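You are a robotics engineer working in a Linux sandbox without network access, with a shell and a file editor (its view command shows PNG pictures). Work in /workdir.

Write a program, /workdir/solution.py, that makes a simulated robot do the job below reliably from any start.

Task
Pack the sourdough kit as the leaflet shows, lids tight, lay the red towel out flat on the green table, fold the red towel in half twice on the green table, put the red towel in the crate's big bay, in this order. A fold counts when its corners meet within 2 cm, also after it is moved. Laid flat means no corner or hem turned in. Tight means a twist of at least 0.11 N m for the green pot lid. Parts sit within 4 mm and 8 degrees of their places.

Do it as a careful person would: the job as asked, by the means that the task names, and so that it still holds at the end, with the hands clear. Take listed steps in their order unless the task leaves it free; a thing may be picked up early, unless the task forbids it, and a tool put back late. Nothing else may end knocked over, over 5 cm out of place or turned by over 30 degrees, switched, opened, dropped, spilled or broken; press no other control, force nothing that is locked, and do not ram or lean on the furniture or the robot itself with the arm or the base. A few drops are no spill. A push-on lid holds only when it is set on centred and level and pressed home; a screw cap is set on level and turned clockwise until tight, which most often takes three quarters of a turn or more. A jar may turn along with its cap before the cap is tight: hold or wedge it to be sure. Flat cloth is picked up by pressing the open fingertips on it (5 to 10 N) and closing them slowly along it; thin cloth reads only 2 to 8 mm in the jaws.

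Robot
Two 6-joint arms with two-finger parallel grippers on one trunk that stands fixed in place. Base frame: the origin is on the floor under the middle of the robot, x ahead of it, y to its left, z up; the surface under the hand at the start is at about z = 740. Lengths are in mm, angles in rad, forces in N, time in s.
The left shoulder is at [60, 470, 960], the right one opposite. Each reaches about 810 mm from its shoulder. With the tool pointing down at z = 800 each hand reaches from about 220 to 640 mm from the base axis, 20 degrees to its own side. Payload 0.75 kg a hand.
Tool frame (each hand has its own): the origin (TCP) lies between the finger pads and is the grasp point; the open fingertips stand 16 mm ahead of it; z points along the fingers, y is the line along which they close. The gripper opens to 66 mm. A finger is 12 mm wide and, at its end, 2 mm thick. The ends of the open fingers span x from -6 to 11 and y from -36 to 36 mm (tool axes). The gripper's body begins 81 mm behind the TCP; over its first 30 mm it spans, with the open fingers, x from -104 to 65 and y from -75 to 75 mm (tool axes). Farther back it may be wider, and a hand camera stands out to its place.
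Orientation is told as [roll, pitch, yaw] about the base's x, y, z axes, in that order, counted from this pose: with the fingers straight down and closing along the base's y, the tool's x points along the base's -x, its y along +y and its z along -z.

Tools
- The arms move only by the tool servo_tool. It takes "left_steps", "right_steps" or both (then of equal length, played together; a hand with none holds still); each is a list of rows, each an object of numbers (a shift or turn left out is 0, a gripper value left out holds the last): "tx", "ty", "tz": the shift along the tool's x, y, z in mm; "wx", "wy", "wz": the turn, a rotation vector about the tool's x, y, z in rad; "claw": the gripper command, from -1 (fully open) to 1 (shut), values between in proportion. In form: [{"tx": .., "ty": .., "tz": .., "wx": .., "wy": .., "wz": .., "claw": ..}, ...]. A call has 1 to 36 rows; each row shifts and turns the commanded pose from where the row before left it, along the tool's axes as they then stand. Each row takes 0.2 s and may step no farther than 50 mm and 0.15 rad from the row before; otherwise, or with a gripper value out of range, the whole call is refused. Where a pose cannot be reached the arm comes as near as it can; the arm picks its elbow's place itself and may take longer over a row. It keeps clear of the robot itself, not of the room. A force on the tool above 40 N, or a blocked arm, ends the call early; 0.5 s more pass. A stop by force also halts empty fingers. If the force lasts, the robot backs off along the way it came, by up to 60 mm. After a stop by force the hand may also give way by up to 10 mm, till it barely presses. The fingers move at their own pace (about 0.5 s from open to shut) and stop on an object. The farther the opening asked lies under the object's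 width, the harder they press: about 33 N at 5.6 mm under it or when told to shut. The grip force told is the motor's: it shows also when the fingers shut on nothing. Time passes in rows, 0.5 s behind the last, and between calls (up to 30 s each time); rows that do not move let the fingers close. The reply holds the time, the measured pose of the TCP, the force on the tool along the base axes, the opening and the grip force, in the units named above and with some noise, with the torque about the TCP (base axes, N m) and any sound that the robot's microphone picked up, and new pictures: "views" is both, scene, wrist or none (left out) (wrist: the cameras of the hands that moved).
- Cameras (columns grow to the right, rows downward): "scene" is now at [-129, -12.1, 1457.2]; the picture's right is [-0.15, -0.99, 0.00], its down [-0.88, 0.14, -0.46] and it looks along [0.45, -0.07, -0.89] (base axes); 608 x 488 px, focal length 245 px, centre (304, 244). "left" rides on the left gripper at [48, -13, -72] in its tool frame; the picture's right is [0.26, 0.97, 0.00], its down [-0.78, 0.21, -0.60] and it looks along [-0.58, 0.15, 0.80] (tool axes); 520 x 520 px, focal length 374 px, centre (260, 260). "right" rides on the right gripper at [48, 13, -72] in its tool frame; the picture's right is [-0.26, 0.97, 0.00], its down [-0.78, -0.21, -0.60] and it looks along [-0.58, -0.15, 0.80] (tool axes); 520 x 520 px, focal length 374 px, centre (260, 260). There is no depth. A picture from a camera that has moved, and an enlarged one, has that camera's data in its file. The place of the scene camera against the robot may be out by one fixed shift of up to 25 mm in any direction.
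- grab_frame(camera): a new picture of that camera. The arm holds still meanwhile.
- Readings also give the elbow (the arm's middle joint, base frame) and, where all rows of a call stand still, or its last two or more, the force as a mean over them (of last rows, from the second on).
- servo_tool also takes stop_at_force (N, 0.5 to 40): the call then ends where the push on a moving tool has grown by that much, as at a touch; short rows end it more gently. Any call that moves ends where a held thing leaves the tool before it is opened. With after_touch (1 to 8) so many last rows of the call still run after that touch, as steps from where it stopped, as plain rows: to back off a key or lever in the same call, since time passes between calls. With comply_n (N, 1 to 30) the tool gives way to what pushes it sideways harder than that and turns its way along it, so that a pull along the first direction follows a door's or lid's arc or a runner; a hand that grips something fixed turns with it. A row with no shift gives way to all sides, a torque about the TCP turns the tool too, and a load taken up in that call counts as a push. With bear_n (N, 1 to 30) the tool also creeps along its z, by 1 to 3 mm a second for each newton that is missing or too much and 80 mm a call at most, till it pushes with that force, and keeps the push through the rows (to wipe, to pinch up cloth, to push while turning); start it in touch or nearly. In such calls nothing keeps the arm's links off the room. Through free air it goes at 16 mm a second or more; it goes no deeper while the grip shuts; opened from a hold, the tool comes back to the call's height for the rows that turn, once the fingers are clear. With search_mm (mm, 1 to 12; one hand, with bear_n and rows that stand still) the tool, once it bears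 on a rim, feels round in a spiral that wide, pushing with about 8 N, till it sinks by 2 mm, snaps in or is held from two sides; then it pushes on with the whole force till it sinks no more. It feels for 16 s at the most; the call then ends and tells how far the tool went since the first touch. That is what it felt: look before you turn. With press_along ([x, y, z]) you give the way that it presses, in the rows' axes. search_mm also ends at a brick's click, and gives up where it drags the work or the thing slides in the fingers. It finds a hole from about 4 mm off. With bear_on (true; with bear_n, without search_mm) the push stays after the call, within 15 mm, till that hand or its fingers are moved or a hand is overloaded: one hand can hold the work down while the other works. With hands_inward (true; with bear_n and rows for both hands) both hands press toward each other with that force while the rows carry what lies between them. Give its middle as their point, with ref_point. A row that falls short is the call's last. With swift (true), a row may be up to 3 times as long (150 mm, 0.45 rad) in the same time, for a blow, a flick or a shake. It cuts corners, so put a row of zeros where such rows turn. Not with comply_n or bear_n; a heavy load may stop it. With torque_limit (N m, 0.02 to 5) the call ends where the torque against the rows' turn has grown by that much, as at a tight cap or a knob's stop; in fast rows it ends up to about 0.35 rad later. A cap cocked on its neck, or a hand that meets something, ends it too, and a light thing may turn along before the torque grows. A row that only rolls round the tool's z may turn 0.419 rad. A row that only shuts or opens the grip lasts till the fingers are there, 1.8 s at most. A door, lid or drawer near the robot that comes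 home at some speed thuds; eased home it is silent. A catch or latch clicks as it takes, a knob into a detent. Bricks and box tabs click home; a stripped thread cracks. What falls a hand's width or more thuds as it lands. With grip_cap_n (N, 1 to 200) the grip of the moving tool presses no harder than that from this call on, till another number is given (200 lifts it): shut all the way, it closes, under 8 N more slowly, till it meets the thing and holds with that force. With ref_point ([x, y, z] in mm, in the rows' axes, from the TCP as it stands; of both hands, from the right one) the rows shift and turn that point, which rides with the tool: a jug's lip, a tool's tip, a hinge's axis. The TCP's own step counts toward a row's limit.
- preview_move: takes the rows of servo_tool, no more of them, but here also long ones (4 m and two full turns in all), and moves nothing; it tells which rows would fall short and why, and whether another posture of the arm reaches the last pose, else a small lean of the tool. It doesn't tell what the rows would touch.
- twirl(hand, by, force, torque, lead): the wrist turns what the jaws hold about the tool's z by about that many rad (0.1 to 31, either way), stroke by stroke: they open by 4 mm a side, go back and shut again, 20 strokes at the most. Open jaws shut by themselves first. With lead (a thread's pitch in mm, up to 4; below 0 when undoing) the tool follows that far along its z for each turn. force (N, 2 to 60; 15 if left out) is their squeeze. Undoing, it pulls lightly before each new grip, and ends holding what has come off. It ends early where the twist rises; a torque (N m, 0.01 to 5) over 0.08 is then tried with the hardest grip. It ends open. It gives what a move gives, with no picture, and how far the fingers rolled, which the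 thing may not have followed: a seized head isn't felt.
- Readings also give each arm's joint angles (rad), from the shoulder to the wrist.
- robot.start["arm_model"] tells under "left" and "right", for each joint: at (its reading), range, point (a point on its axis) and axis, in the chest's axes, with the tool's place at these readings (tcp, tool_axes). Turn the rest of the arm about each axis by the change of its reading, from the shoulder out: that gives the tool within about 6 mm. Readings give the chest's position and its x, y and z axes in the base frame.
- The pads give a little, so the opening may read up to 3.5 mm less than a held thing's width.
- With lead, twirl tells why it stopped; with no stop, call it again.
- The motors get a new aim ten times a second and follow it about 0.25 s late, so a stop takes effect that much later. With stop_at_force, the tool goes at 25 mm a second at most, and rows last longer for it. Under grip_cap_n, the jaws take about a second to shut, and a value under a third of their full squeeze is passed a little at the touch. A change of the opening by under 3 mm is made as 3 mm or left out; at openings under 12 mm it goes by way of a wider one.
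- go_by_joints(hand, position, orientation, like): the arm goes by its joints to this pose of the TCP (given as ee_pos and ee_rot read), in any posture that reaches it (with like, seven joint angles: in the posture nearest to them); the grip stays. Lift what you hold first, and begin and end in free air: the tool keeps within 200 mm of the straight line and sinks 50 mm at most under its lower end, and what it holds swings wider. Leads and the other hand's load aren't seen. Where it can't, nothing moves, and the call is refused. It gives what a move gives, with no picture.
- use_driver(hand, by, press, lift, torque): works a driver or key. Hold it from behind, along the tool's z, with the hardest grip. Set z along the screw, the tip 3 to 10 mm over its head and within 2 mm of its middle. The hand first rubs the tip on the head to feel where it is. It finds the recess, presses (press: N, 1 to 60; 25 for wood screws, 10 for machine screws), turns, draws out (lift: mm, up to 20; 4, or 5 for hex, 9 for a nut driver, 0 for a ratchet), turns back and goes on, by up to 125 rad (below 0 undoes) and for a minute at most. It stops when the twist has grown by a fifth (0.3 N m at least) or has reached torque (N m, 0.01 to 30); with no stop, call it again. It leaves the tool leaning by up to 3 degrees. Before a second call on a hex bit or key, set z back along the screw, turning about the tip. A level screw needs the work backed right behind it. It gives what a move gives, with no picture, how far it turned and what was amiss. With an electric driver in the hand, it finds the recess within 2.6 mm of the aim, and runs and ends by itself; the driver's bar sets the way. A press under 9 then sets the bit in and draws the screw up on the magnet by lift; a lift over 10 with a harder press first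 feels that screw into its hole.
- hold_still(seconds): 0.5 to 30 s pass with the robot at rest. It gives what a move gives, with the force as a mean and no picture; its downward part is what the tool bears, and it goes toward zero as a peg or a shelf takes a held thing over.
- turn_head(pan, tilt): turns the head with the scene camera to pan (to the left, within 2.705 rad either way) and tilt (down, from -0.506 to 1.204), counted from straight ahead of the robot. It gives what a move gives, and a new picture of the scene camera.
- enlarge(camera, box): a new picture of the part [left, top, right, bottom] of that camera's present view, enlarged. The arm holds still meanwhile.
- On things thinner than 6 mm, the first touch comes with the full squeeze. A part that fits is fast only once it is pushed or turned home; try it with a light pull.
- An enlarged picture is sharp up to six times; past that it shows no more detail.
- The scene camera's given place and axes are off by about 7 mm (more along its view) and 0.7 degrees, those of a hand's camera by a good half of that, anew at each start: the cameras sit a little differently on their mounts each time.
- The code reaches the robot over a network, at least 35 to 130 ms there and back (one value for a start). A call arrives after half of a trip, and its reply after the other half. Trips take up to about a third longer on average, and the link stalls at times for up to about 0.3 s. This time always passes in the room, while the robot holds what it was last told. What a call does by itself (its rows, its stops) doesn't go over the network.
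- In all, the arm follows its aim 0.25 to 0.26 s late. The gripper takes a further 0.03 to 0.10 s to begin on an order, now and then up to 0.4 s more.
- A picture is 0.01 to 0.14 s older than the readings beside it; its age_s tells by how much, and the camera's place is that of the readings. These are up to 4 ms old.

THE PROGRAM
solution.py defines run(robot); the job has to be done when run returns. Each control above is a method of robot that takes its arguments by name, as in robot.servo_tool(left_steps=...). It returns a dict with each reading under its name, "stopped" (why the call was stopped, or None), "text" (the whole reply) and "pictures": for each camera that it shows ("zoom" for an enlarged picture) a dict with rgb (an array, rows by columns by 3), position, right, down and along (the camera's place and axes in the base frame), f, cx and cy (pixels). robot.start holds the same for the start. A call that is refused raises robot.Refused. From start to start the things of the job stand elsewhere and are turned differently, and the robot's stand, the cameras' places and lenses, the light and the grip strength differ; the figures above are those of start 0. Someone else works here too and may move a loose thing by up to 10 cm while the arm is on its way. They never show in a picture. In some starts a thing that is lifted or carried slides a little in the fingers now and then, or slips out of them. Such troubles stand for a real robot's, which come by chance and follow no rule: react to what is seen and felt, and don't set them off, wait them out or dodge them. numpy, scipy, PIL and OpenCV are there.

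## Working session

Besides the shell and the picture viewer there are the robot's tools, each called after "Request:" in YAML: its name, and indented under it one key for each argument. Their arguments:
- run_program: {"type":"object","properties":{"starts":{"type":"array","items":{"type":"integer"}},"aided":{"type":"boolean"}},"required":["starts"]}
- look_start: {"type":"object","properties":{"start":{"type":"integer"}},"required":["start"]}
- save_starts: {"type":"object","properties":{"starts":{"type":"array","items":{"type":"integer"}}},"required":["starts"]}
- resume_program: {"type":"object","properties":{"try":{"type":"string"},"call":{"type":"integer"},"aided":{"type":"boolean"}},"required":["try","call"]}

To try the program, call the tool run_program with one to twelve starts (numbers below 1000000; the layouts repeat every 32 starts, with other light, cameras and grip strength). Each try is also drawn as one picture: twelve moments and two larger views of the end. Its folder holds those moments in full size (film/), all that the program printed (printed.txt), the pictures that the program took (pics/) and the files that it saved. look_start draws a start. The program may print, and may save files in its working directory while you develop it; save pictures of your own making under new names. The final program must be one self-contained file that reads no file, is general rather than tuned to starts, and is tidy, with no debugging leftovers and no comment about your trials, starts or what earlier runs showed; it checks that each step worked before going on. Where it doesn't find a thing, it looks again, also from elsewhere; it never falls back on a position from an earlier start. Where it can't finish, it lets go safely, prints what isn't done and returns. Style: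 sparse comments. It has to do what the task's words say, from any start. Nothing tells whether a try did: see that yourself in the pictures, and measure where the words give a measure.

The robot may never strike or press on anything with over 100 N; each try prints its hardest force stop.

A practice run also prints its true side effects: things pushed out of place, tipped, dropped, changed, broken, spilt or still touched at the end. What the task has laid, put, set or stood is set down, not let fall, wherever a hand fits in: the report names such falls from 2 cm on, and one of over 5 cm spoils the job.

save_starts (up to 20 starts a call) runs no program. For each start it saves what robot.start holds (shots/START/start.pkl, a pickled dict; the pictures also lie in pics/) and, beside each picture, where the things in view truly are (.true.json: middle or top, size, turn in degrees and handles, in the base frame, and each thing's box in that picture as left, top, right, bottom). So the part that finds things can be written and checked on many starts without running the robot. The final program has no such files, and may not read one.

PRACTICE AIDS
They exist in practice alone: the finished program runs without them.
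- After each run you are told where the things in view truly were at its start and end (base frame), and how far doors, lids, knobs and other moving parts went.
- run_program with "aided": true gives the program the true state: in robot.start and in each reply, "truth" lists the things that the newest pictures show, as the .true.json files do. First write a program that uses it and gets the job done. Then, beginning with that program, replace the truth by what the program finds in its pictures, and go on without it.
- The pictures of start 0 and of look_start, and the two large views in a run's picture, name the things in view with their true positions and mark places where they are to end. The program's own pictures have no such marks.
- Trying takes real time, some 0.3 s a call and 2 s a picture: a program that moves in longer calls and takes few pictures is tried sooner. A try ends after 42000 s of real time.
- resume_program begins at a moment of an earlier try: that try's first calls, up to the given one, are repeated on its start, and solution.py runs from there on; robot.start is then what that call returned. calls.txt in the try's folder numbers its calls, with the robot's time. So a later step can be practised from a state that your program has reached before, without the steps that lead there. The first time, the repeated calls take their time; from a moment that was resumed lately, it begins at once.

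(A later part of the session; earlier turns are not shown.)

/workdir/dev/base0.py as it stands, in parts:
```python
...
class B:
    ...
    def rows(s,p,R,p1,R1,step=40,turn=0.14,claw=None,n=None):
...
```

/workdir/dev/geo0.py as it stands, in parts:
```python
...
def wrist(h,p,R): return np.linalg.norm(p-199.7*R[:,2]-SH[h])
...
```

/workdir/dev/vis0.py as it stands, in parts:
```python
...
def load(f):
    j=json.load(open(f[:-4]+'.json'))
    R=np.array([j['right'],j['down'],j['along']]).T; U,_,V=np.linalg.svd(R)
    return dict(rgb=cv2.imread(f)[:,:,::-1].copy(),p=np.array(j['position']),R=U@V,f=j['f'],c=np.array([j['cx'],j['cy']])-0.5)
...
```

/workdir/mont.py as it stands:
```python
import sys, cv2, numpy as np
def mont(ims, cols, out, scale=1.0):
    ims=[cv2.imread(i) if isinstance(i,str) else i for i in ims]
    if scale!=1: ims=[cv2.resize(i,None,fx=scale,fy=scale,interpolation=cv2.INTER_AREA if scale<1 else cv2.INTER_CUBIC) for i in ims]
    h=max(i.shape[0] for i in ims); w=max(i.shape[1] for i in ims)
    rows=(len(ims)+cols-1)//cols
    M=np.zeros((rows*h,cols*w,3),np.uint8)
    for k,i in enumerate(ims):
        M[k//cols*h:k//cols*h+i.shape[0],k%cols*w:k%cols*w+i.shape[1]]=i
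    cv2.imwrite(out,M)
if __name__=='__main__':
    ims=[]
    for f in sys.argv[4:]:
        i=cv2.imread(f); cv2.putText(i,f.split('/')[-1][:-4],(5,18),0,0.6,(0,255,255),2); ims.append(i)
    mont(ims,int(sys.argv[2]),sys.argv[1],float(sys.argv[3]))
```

```bash
cd /workdir; cat runs/007_start14/out.txt | cut -c1-170; grep -v '^left\|^right_\|^chest\|^head' runs/007_start17/out.txt | sed "s/'corners.*'top_z/top/"; python3 mont.py v/a.png 5 0.66 $(ls runs/007_start17/pics/*.png | grep -v left | tail -n +4 | head -20)
```

```text
1 t=3.0 left [ 300  600 1000] -> [298.0, 595.5, 994.6] [-1.2  0.4  0. ] F [-4.4, -2.7, -2.5] [0.02, 0.09, 0.07] w 66.0 0.1 None 2.0s
1 t=3.0 right [ 300 -600 1000] -> [296.4, -593.7, 993.8] [ 1.8  0.2 -0.1] F [-3.1, 1.7, -1.8] [0.06, 0.12, -0.08] w 66.0 0.1 None 2.0s
3 t=6.3 right [ 374.4 -294.5  860. ] -> [367.5, -296.4, 858.8] [0.7 0.3 0.3] F [-4.8, -2.3, 0.7] [-0.03, 0.08, 0.05] w 0.0 24.8 None 1.4s
4 t=8.1 right [ 374.4 -294.5  778. ] -> [378.4, -290.7, 782.2] [ 1.  -0.5  0. ] F [1.8, -0.1, 2.4] [-0.05, 0.06, 0.05] w 0.0 24.6 None 1.6s
5 t=9.0 right [ 364.8 -297.2  778. ] -> [366.1, -295.8, 776.0] [0.5 0.4 0.2] F [4.8, 2.0, -3.8] [-0.05, 0.07, 0.13] w 0.0 24.7 None 0.7s
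{'name': 'sourdough kit crate', 'centre': [533.0, -249.0, 758.0], 'size': [252.0, 390.0, 36.0], 'yaw': 106.0, 'tilt': 0, 'foot_top_z': [740.0, 776.0]}
6 t=10.2 right [ 355.2 -300.   778. ] -> [360.6, -297.3, 778.3] [ 0.9 -0.5  0. ] F [9.1, 2.1, -3.3] [-0.07, 0.08, 0.06] w 0.0 24.6 None 1.1s
{'name': 'sourdough kit crate', 'centre': [530.0, -250.0, 758.0], 'size': [252.0, 390.0, 36.0], 'yaw': 106.0, 'tilt': 0, 'foot_top_z': [740.0, 776.0]}
7 t=11.4 right [ 345.6 -302.7  778. ] -> [355.2, -299.5, 780.1] [ 1.2 -1.  -0.1] F [8.9, 2.9, -1.0] [-0.04, 0.09, 0.12] w 0.0 25.0 None 1.3s
{'name': 'sourdough kit crate', 'centre': [526.0, -252.0, 758.0], 'size': [252.0, 390.0, 36.0], 'yaw': 107.0, 'tilt': 0, 'foot_top_z': [740.0, 776.0]}
8 t=12.6 right [ 335.9 -305.5  778. ] -> [347.5, -302.4, 781.5] [ 1.3 -1.2 -0.2] F [10.0, 3.2, -0.3] [-0.07, 0.11, 0.05] w 0.0 24.8 None 1.2s
{'name': 'sourdough kit crate', 'centre': [518.0, -254.0, 758.0], 'size': [252.0, 390.0, 36.0], 'yaw': 107.0, 'tilt': 0, 'foot_top_z': [740.0, 776.0]}
9 t=13.8 right [ 326.3 -308.3  778. ] -> [338.5, -304.2, 782.9] [ 1.5 -1.6 -0.3] F [10.2, 1.7, 3.0] [-0.07, 0.07, 0.09] w 0.0 24.6 None 1.2s
{'name': 'sourdough kit crate', 'centre': [510.0, -256.0, 758.0], 'size': [252.0, 390.0, 36.0], 'yaw': 106.0, 'tilt': 0, 'foot_top_z': [740.0, 776.0]}
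10 t=15.0 right [ 316.7 -311.   778. ] -> [328.0, -306.2, 783.6] [ 1.5 -1.6 -0.3] F [9.8, 1.5, 1.0] [-0.03, 0.0, 0.09] w 0.0 24.7 None 1.2s
{'name': 'sourdough kit crate', 'centre': [500.0, -258.0, 758.0], 'size': [252.0, 390.0, 36.0], 'yaw': 106.0, 'tilt': 0, 'foot_top_z': [740.0, 776.0]}
11 t=16.1 right [ 307.1 -313.8  778. ] -> [322.2, -307.5, 784.3] [ 1.8 -2.  -0.3] F [11.9, 1.9, 4.1] [-0.05, 0.09, 0.07] w 0.0 24.4 None 1.2s
{'name': 'sourdough kit crate', 'centre': [494.0, -260.0, 758.0], 'size': [252.0, 390.0, 36.0], 'yaw': 106.0, 'tilt': 0, 'foot_top_z': [740.0, 776.0]}
12 t=17.3 right [ 297.5 -316.5  778. ] -> [313.9, -310.2, 784.9] [ 2.  -2.3 -0.4] F [10.8, 2.2, 4.9] [-0.05, 0.06, 0.11] w 0.0 25.0 None 1.5s
{'name': 'sourdough kit crate', 'centre': [486.0, -262.0, 758.0], 'size': [252.0, 390.0, 36.0], 'yaw': 106.0, 'tilt': 0, 'foot_top_z': [740.0, 776.0]}
13 t=18.5 right [ 287.9 -319.3  778. ] -> [303.7, -312.8, 785.0] [ 1.9 -2.2 -0.3] F [11.8, 2.0, 4.1] [0.01, 0.08, 0.08] w 0.0 24.2 None 1.3s
{'name': 'sourdough kit crate', 'centre': [476.0, -265.0, 758.0], 'size': [252.0, 390.0, 36.0], 'yaw': 106.0, 'tilt': 0, 'foot_top_z': [740.0, 776.0]}
14 t=19.7 right [ 302.3 -315.2  900. ] -> [299.8, -312.2, 895.0] [0.4 0.6 0.4] F [-0.7, -0.7, -2.5] [0.07, 0.01, 0.01] w 0.0 24.6 None 1.4s
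1 t=3.1 left [ 300  600 1000] -> [298.2, 594.7, 995.3] [-1.2  0.2  0.3] F [-3.3, -3.7, -1.5] [-0.01, 0.13, 0.07] w 65.9 0.1 None 2.1s
1 t=3.1 right [ 300 -600 1000] -> [296.4, -596.6, 992.4] [ 1.5  0.6 -0.1] F [-3.2, 1.6, -2.2] [0.06, 0.06, -0.08] w 65.9 0.0 None 2.1s
4 t=8.1 right [532. -54. 860.] -> [529.0, -54.7, 861.9] [  0.7 -16.8  39.3] F [-10.1, -10.0, -0.1] [0.08, -0.02, -0.06] w 43.0 0.0 None 3.0s
5 t=10.2 right [532. -54. 775.] -> [533.1, -52.0, 780.0] [  0.7 -17.5  39.4] F [1.2, 0.6, 2.9] [-0.05, 0.12, -0.06] w 43.0 0.1 None 4.2s
6 t=12.8 right bear -> [540.5, -45.9, 759.4] [  0.7 -17.9  39.4] F [-9.5, -8.0, 8.1] [0.12, 0.09, 0.03] w 43.0 0.3 None 10.3s
time_s: 12.8
right joints allow a turn about the tool's z of: [2.967, -2.967]
7 t=21.5 right pinch -> [543.0, -40.4, 759.9] [  0.5 -18.9  39.7] F [1.4, 1.3, 11.1] [-0.03, 0.11, 0.01] w 6.9 9.8 None 32.6s
9 t=22.8 right [532. -54. 830.] -> [523.8, -58.0, 798.3] [  0.  -13.8  40.3] F [1.5, 0.6, -3.7] [0.05, -0.01, -0.07] w 2.6 19.9 None 5.6s
{'name': 'red towel', 'centre': [435.0, -18.0, 760.0], top': 809.0, 'own_corners': [[502.0, 50.0, 741.0], [541.0, -51.0, 794.0], [351.0, -27.0, 741.0], [335.0, 95.0, 751.0]], 'lies_open': 0.28}
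10 t=24.7 right [450 -60 950] -> [452.6, -62.5, 926.4] [ -0.2 -14.5  40.3] F [8.5, 8.3, 0.4] [0.12, -0.03, 0.06] w 2.6 20.7 None 8.0s
{'name': 'red towel', 'centre': [424.0, -41.0, 787.0], top': 937.0, 'own_corners': [[540.0, -56.0, 741.0], [470.0, -56.0, 922.0], [350.0, -29.0, 741.0], [336.0, 95.0, 751.0]], 'lies_open': 0.27}
11 t=26.8 right [ 380 -100 1100] -> [383.9, -100.4, 1077.4] [ -0.5 -13.9  40.3] F [1.2, 0.0, -2.9] [0.1, 0.0, 0.03] w 2.6 20.6 None 8.0s
{'name': 'red towel', 'centre': [370.0, -69.0, 874.0], top': 1088.0, 'own_corners': [[355.0, -114.0, 850.0], [401.0, -95.0, 1073.0], [342.0, -89.0, 741.0], [360.0, 84.0, 748.0]], 'lies_open': 0.19}
12 t=28.2 right [ 330 -150 1150] -> [336.4, -146.0, 1137.6] [ -0.3 -15.1  40.3] F [5.3, 5.9, 3.9] [0.1, -0.01, 0.04] w 2.6 19.9 None 6.0s
{'name': 'red towel', 'centre': [344.0, -142.0, 920.0], top': 1149.0, 'own_corners': [[295.0, -168.0, 918.0], [353.0, -141.0, 1134.0], [407.0, -53.0, 793.0], [404.0, -58.0, 742.0]], 'lies_open': 0.14}
13 t=31.4 right [ 420  -30 1200] -> [421.0, -25.8, 1191.2] [  1.7 -78.6  50.4] F [0.0, 0.4, 1.7] [-0.09, 0.11, 0.0] w 2.6 20.5 None 12.8s
{'name': 'red towel', 'centre': [447.0, -3.0, 982.0], top': 1212.0, 'own_corners': [[388.0, 56.0, 980.0], [437.0, -21.0, 1206.0], [456.0, 37.0, 864.0], [434.0, -30.0, 741.0]], 'lies_open': 0.08}
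14 t=33.9 right [ 420  -30 1280] -> [422.3, -25.6, 1263.3] [  0.2 -77.9  51.8] F [-5.6, -5.5, -5.4] [0.07, -0.07, 0.0] w 2.6 19.6 None 8.6s
{'name': 'red towel', 'centre': [449.0, -6.0, 1053.0], top': 1282.0, 'own_corners': [[390.0, 49.0, 1050.0], [439.0, -23.0, 1276.0], [458.0, 32.0, 934.0], [434.0, -44.0, 803.0]], 'lies_open': 0.08}
15 t=36.2 right [ 420  -30 1350] -> [422.8, -24.9, 1334.4] [  0.  -78.   51.9] F [-6.1, -7.7, -8.9] [0.08, -0.07, -0.03] w 2.6 19.9 None 7.8s
{'name': 'red towel', 'centre': [449.0, -6.0, 1124.0], top': 1354.0, 'own_corners': [[390.0, 51.0, 1121.0], [439.0, -22.0, 1347.0], [458.0, 32.0, 1005.0], [434.0, -46.0, 874.0]], 'lies_open': 0.08}
16 t=38.5 right [ 420  -30 1000] -> [420.8, -24.7, 1159.6] [  0.2 -78.   51.4] F [2.9, 2.9, 1.6] [-0.05, 0.07, 0.05] w 2.6 19.9 None 7.8s
{'name': 'red towel', 'centre': [438.0, -6.0, 953.0], top': 1182.0, 'own_corners': [[378.0, 66.0, 953.0], [432.0, -15.0, 1176.0], [440.0, 37.0, 833.0], [438.0, -46.0, 742.0]], 'lies_open': 0.1}
17 t=39.4 right [ 420 -100  820] -> [419.6, -24.2, 1157.9] [  0.4 -77.9  51.3] F [2.3, 2.2, 0.7] [0.02, 0.03, -0.04] w 2.6 20.0 None 3.7s
{'name': 'red towel', 'centre': [438.0, -6.0, 952.0], top': 1181.0, 'own_corners': [[381.0, 60.0, 949.0], [432.0, -15.0, 1175.0], [441.0, 36.0, 832.0], [442.0, -45.0, 742.0]], 'lies_open': 0.1}
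19 t=44.5 right [ 300 -600 1000] -> [433.6, -491.9, 883.6] [ 50.6 -41.4  -9.3] F [-4.2, 2.7, 2.0] [-0.08, -0.05, -0.09] w 65.9 0.1 None 3.7s
```

View /workdir/v/a.png

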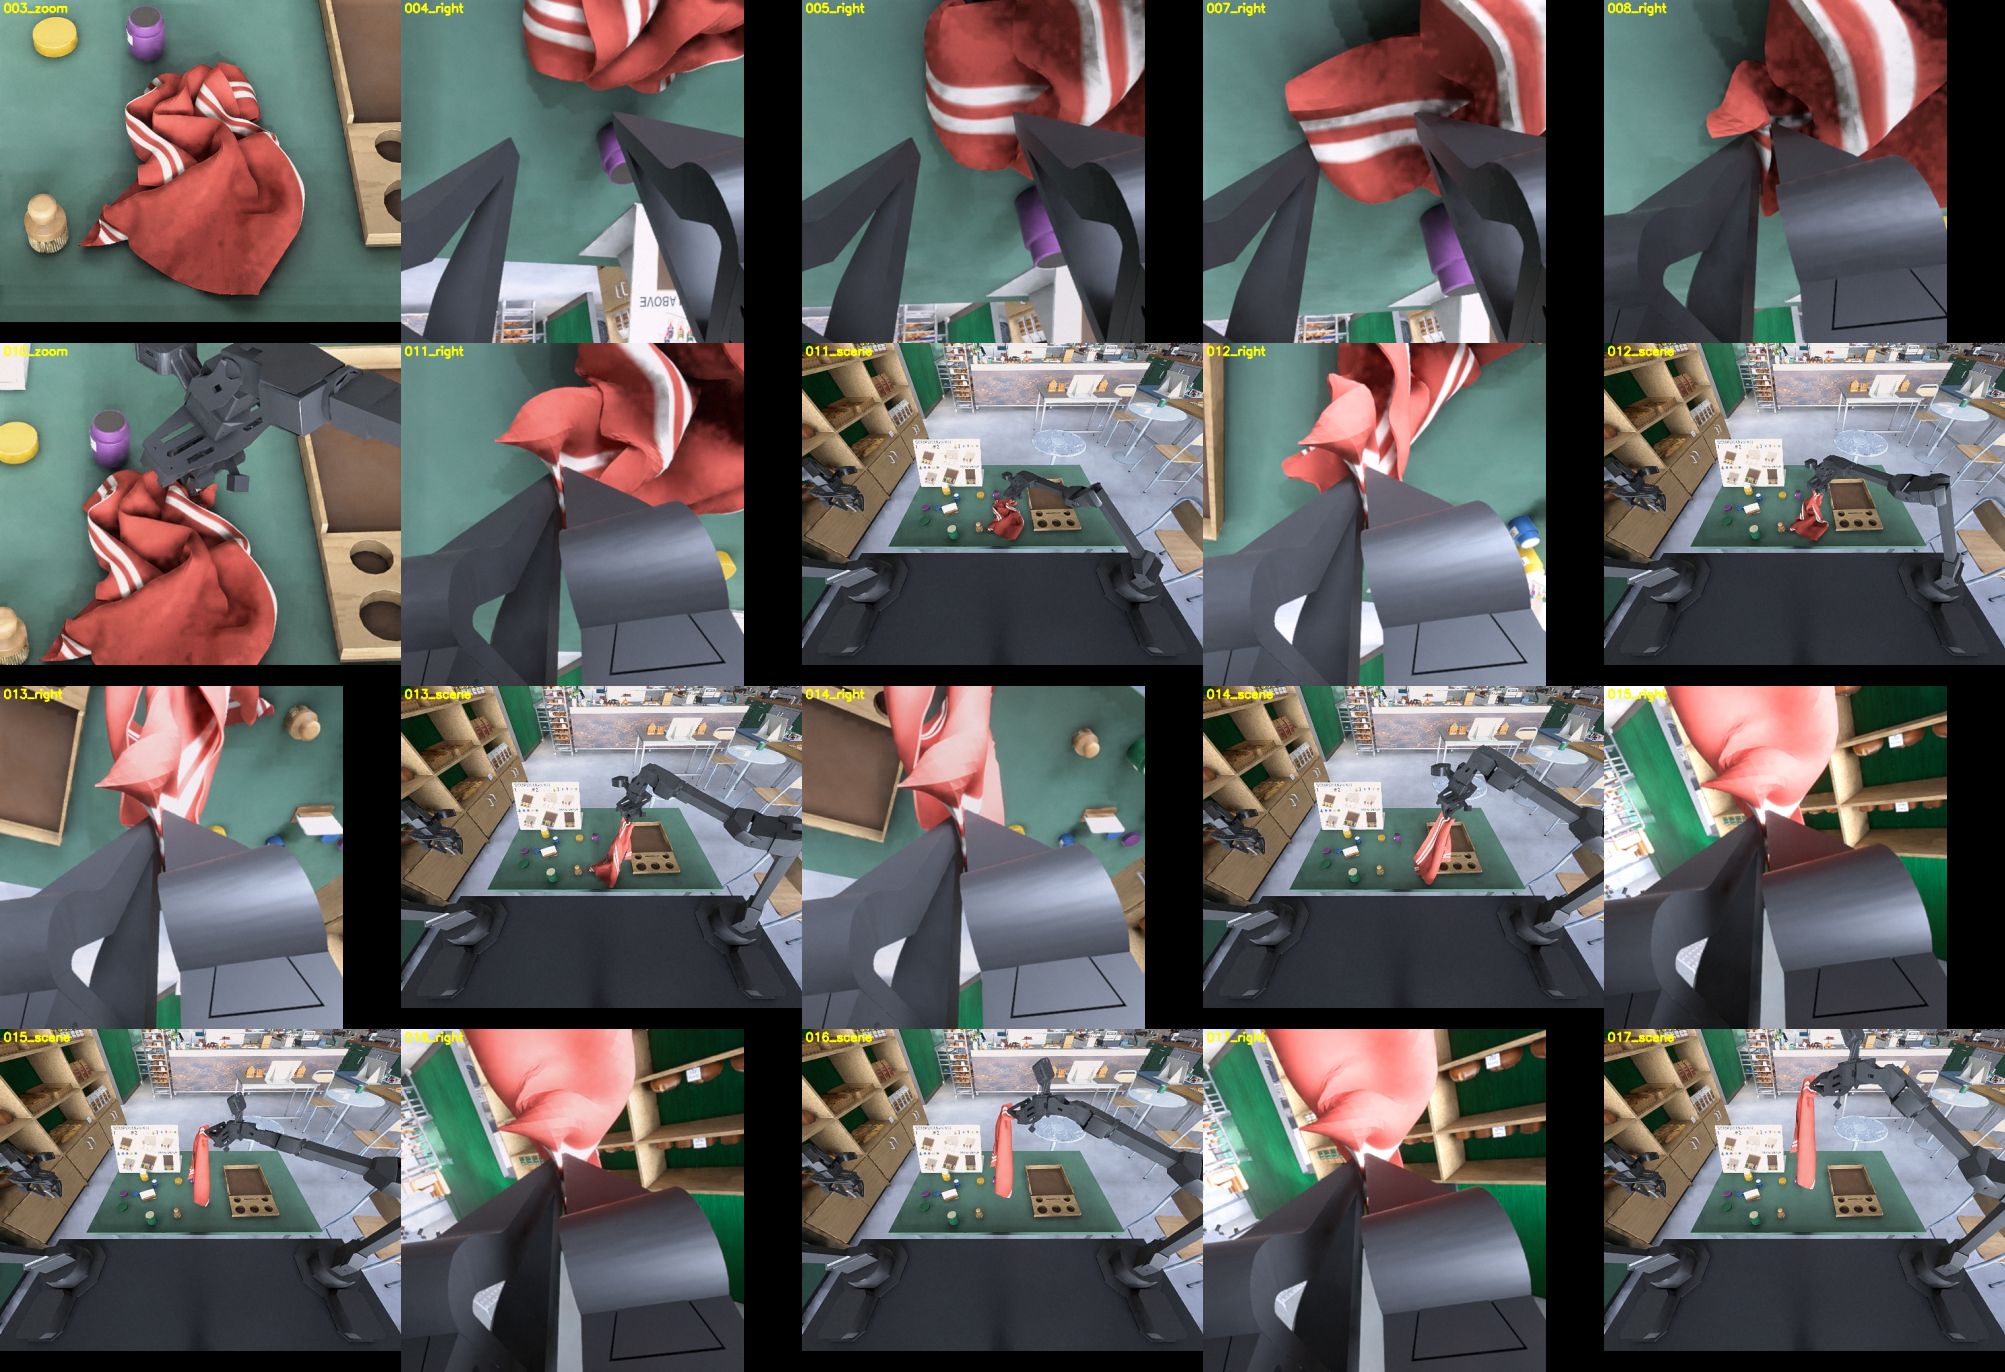

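```bash
cd /workdir; python3 -c "
import pickle;L=pickle.load(open('runs/007_start17/log.pkl','rb'))
for i in (5,6,15,16): print({k:v for k,v in L[i][2].items() if k not in('truth','text') and not k.startswith(('left_','right_','chest','head'))})
"
python3 mont.py v/a.png 4 0.95 $(ls runs/006_start24/pics/*left.png | sed -n '2,4p;6p') $(ls runs/006_start3/pics/*left.png | sed -n '7,10p')
```

```text
{'stopped': None, 'time_s': 12.8, "right joints allow a turn about the tool's z of": [2.967, -2.967]}
{'stopped': None, 'time_s': 21.5, "right joints allow a turn about the tool's z of": [2.967, -2.967]}
{'stopped': None, 'time_s': 38.5, 'right hand out of reach, approached as far as the arm can': "row 8 (row 8: the arm can't take that pose from this posture; short by 22.0 mm and 0.0 rad)", "right joints allow a turn about the tool's z of": [4.712, -2.967]}
{'stopped': None, 'time_s': 39.4, 'right hand out of reach, approached as far as the arm can': "row 1 (row 1: the arm can't take that pose from this posture; short by 24.0 mm and 0.14 rad)", "right joints allow a turn about the tool's z of": [4.363, -2.967]}
```

View /workdir/v/a.png

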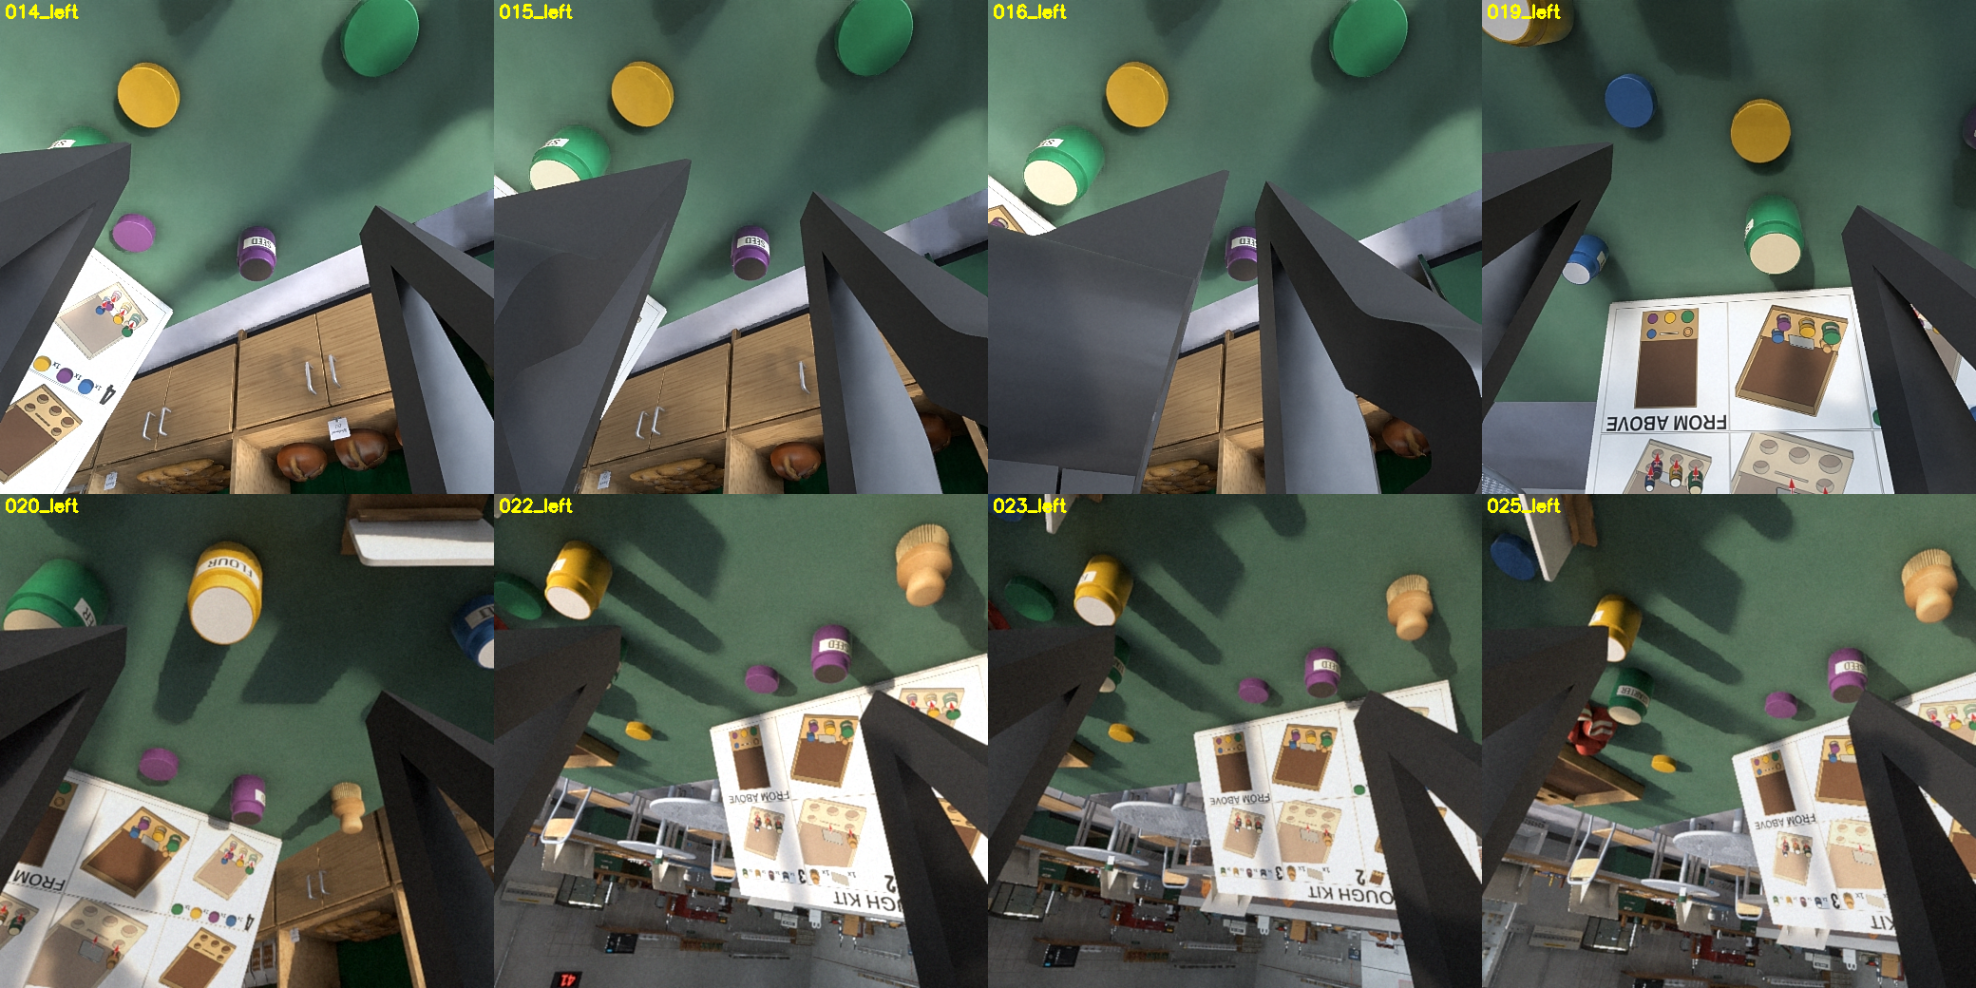

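```bash
cd /workdir && ls -la . dev runs v | head -120
```

```text
.:
total 56
drwxr-xr-x  8 agent agent 4096 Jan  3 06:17 .
drwxr-xr-x 22 root  root  4096 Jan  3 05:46 ..
-rw-r--r--  1 agent agent 1622 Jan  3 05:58 camerr.py
drwxr-xr-x  2 agent agent 4096 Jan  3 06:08 dev
-rw-r--r--  1 agent agent 1021 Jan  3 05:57 lay.py
-rw-r--r--  1 agent agent  764 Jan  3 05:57 mont.py
drwxr-xr-x  2 agent agent 4096 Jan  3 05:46 pics
drwxr-xr-x 17 agent agent 4096 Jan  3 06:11 runs
drwxr-xr-x 34 agent agent 4096 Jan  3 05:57 shots
-rw-r--r--  1 agent agent 5078 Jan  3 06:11 solution.py
drwxr-xr-x  3 agent agent 4096 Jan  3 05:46 start0
drwxr-xr-x  2 agent agent 4096 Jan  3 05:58 v

dev:
total 752
drwxr-xr-x 2 agent agent   4096 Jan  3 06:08 .
drwxr-xr-x 8 agent agent   4096 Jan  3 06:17 ..
-rw-r--r-- 1 agent agent   1782 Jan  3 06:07 an1.py
-rw-r--r-- 1 agent agent   1906 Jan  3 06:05 base0.py
-rw-r--r-- 1 agent agent   1063 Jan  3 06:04 crate0.py
-rw-r--r-- 1 agent agent   3969 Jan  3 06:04 crate1.py
-rw-r--r-- 1 agent agent 356913 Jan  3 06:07 err0.pkl
-rw-r--r-- 1 agent agent 368861 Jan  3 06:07 err5.pkl
-rw-r--r-- 1 agent agent    891 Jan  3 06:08 geo0.py
-rw-r--r-- 1 agent agent   1725 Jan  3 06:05 kin0.py
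-rw-r--r-- 1 agent agent   1010 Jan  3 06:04 vis0.py

runs:
total 68
drwxr-xr-x 17 agent agent 4096 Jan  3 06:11 .
drwxr-xr-x  8 agent agent 4096 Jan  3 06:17 ..
drwxr-xr-x  4 agent agent 4096 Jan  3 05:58 003_start15
drwxr-xr-x  4 agent agent 4096 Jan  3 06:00 004_start0
drwxr-xr-x  4 agent agent 4096 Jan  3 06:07 005_start0
drwxr-xr-x  4 agent agent 4096 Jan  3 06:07 005_start14
drwxr-xr-x  4 agent agent 4096 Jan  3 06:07 005_start5
drwxr-xr-x  4 agent agent 4096 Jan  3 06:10 006_start1
drwxr-xr-x  4 agent agent 4096 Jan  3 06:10 006_start11
drwxr-xr-x  4 agent agent 4096 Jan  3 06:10 006_start15
drwxr-xr-x  4 agent agent 4096 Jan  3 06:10 006_start23
drwxr-xr-x  4 agent agent 4096 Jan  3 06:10 006_start24
drwxr-xr-x  4 agent agent 4096 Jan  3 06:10 006_start3
drwxr-xr-x  4 agent agent 4096 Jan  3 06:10 006_start5
drwxr-xr-x  4 agent agent 4096 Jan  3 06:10 006_start8
drwxr-xr-x  4 agent agent 4096 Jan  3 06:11 007_start14
drwxr-xr-x  4 agent agent 4096 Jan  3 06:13 007_start17

v:
total 10580
drwxr-xr-x 2 agent agent    4096 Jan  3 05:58 .
drwxr-xr-x 8 agent agent    4096 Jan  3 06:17 ..
-rw-r--r-- 1 agent agent 2807800 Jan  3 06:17 a.png
-rw-r--r-- 1 agent agent 3980559 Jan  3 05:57 all0.png
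-rw-r--r-- 1 agent agent 4033005 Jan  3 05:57 all1.png
```

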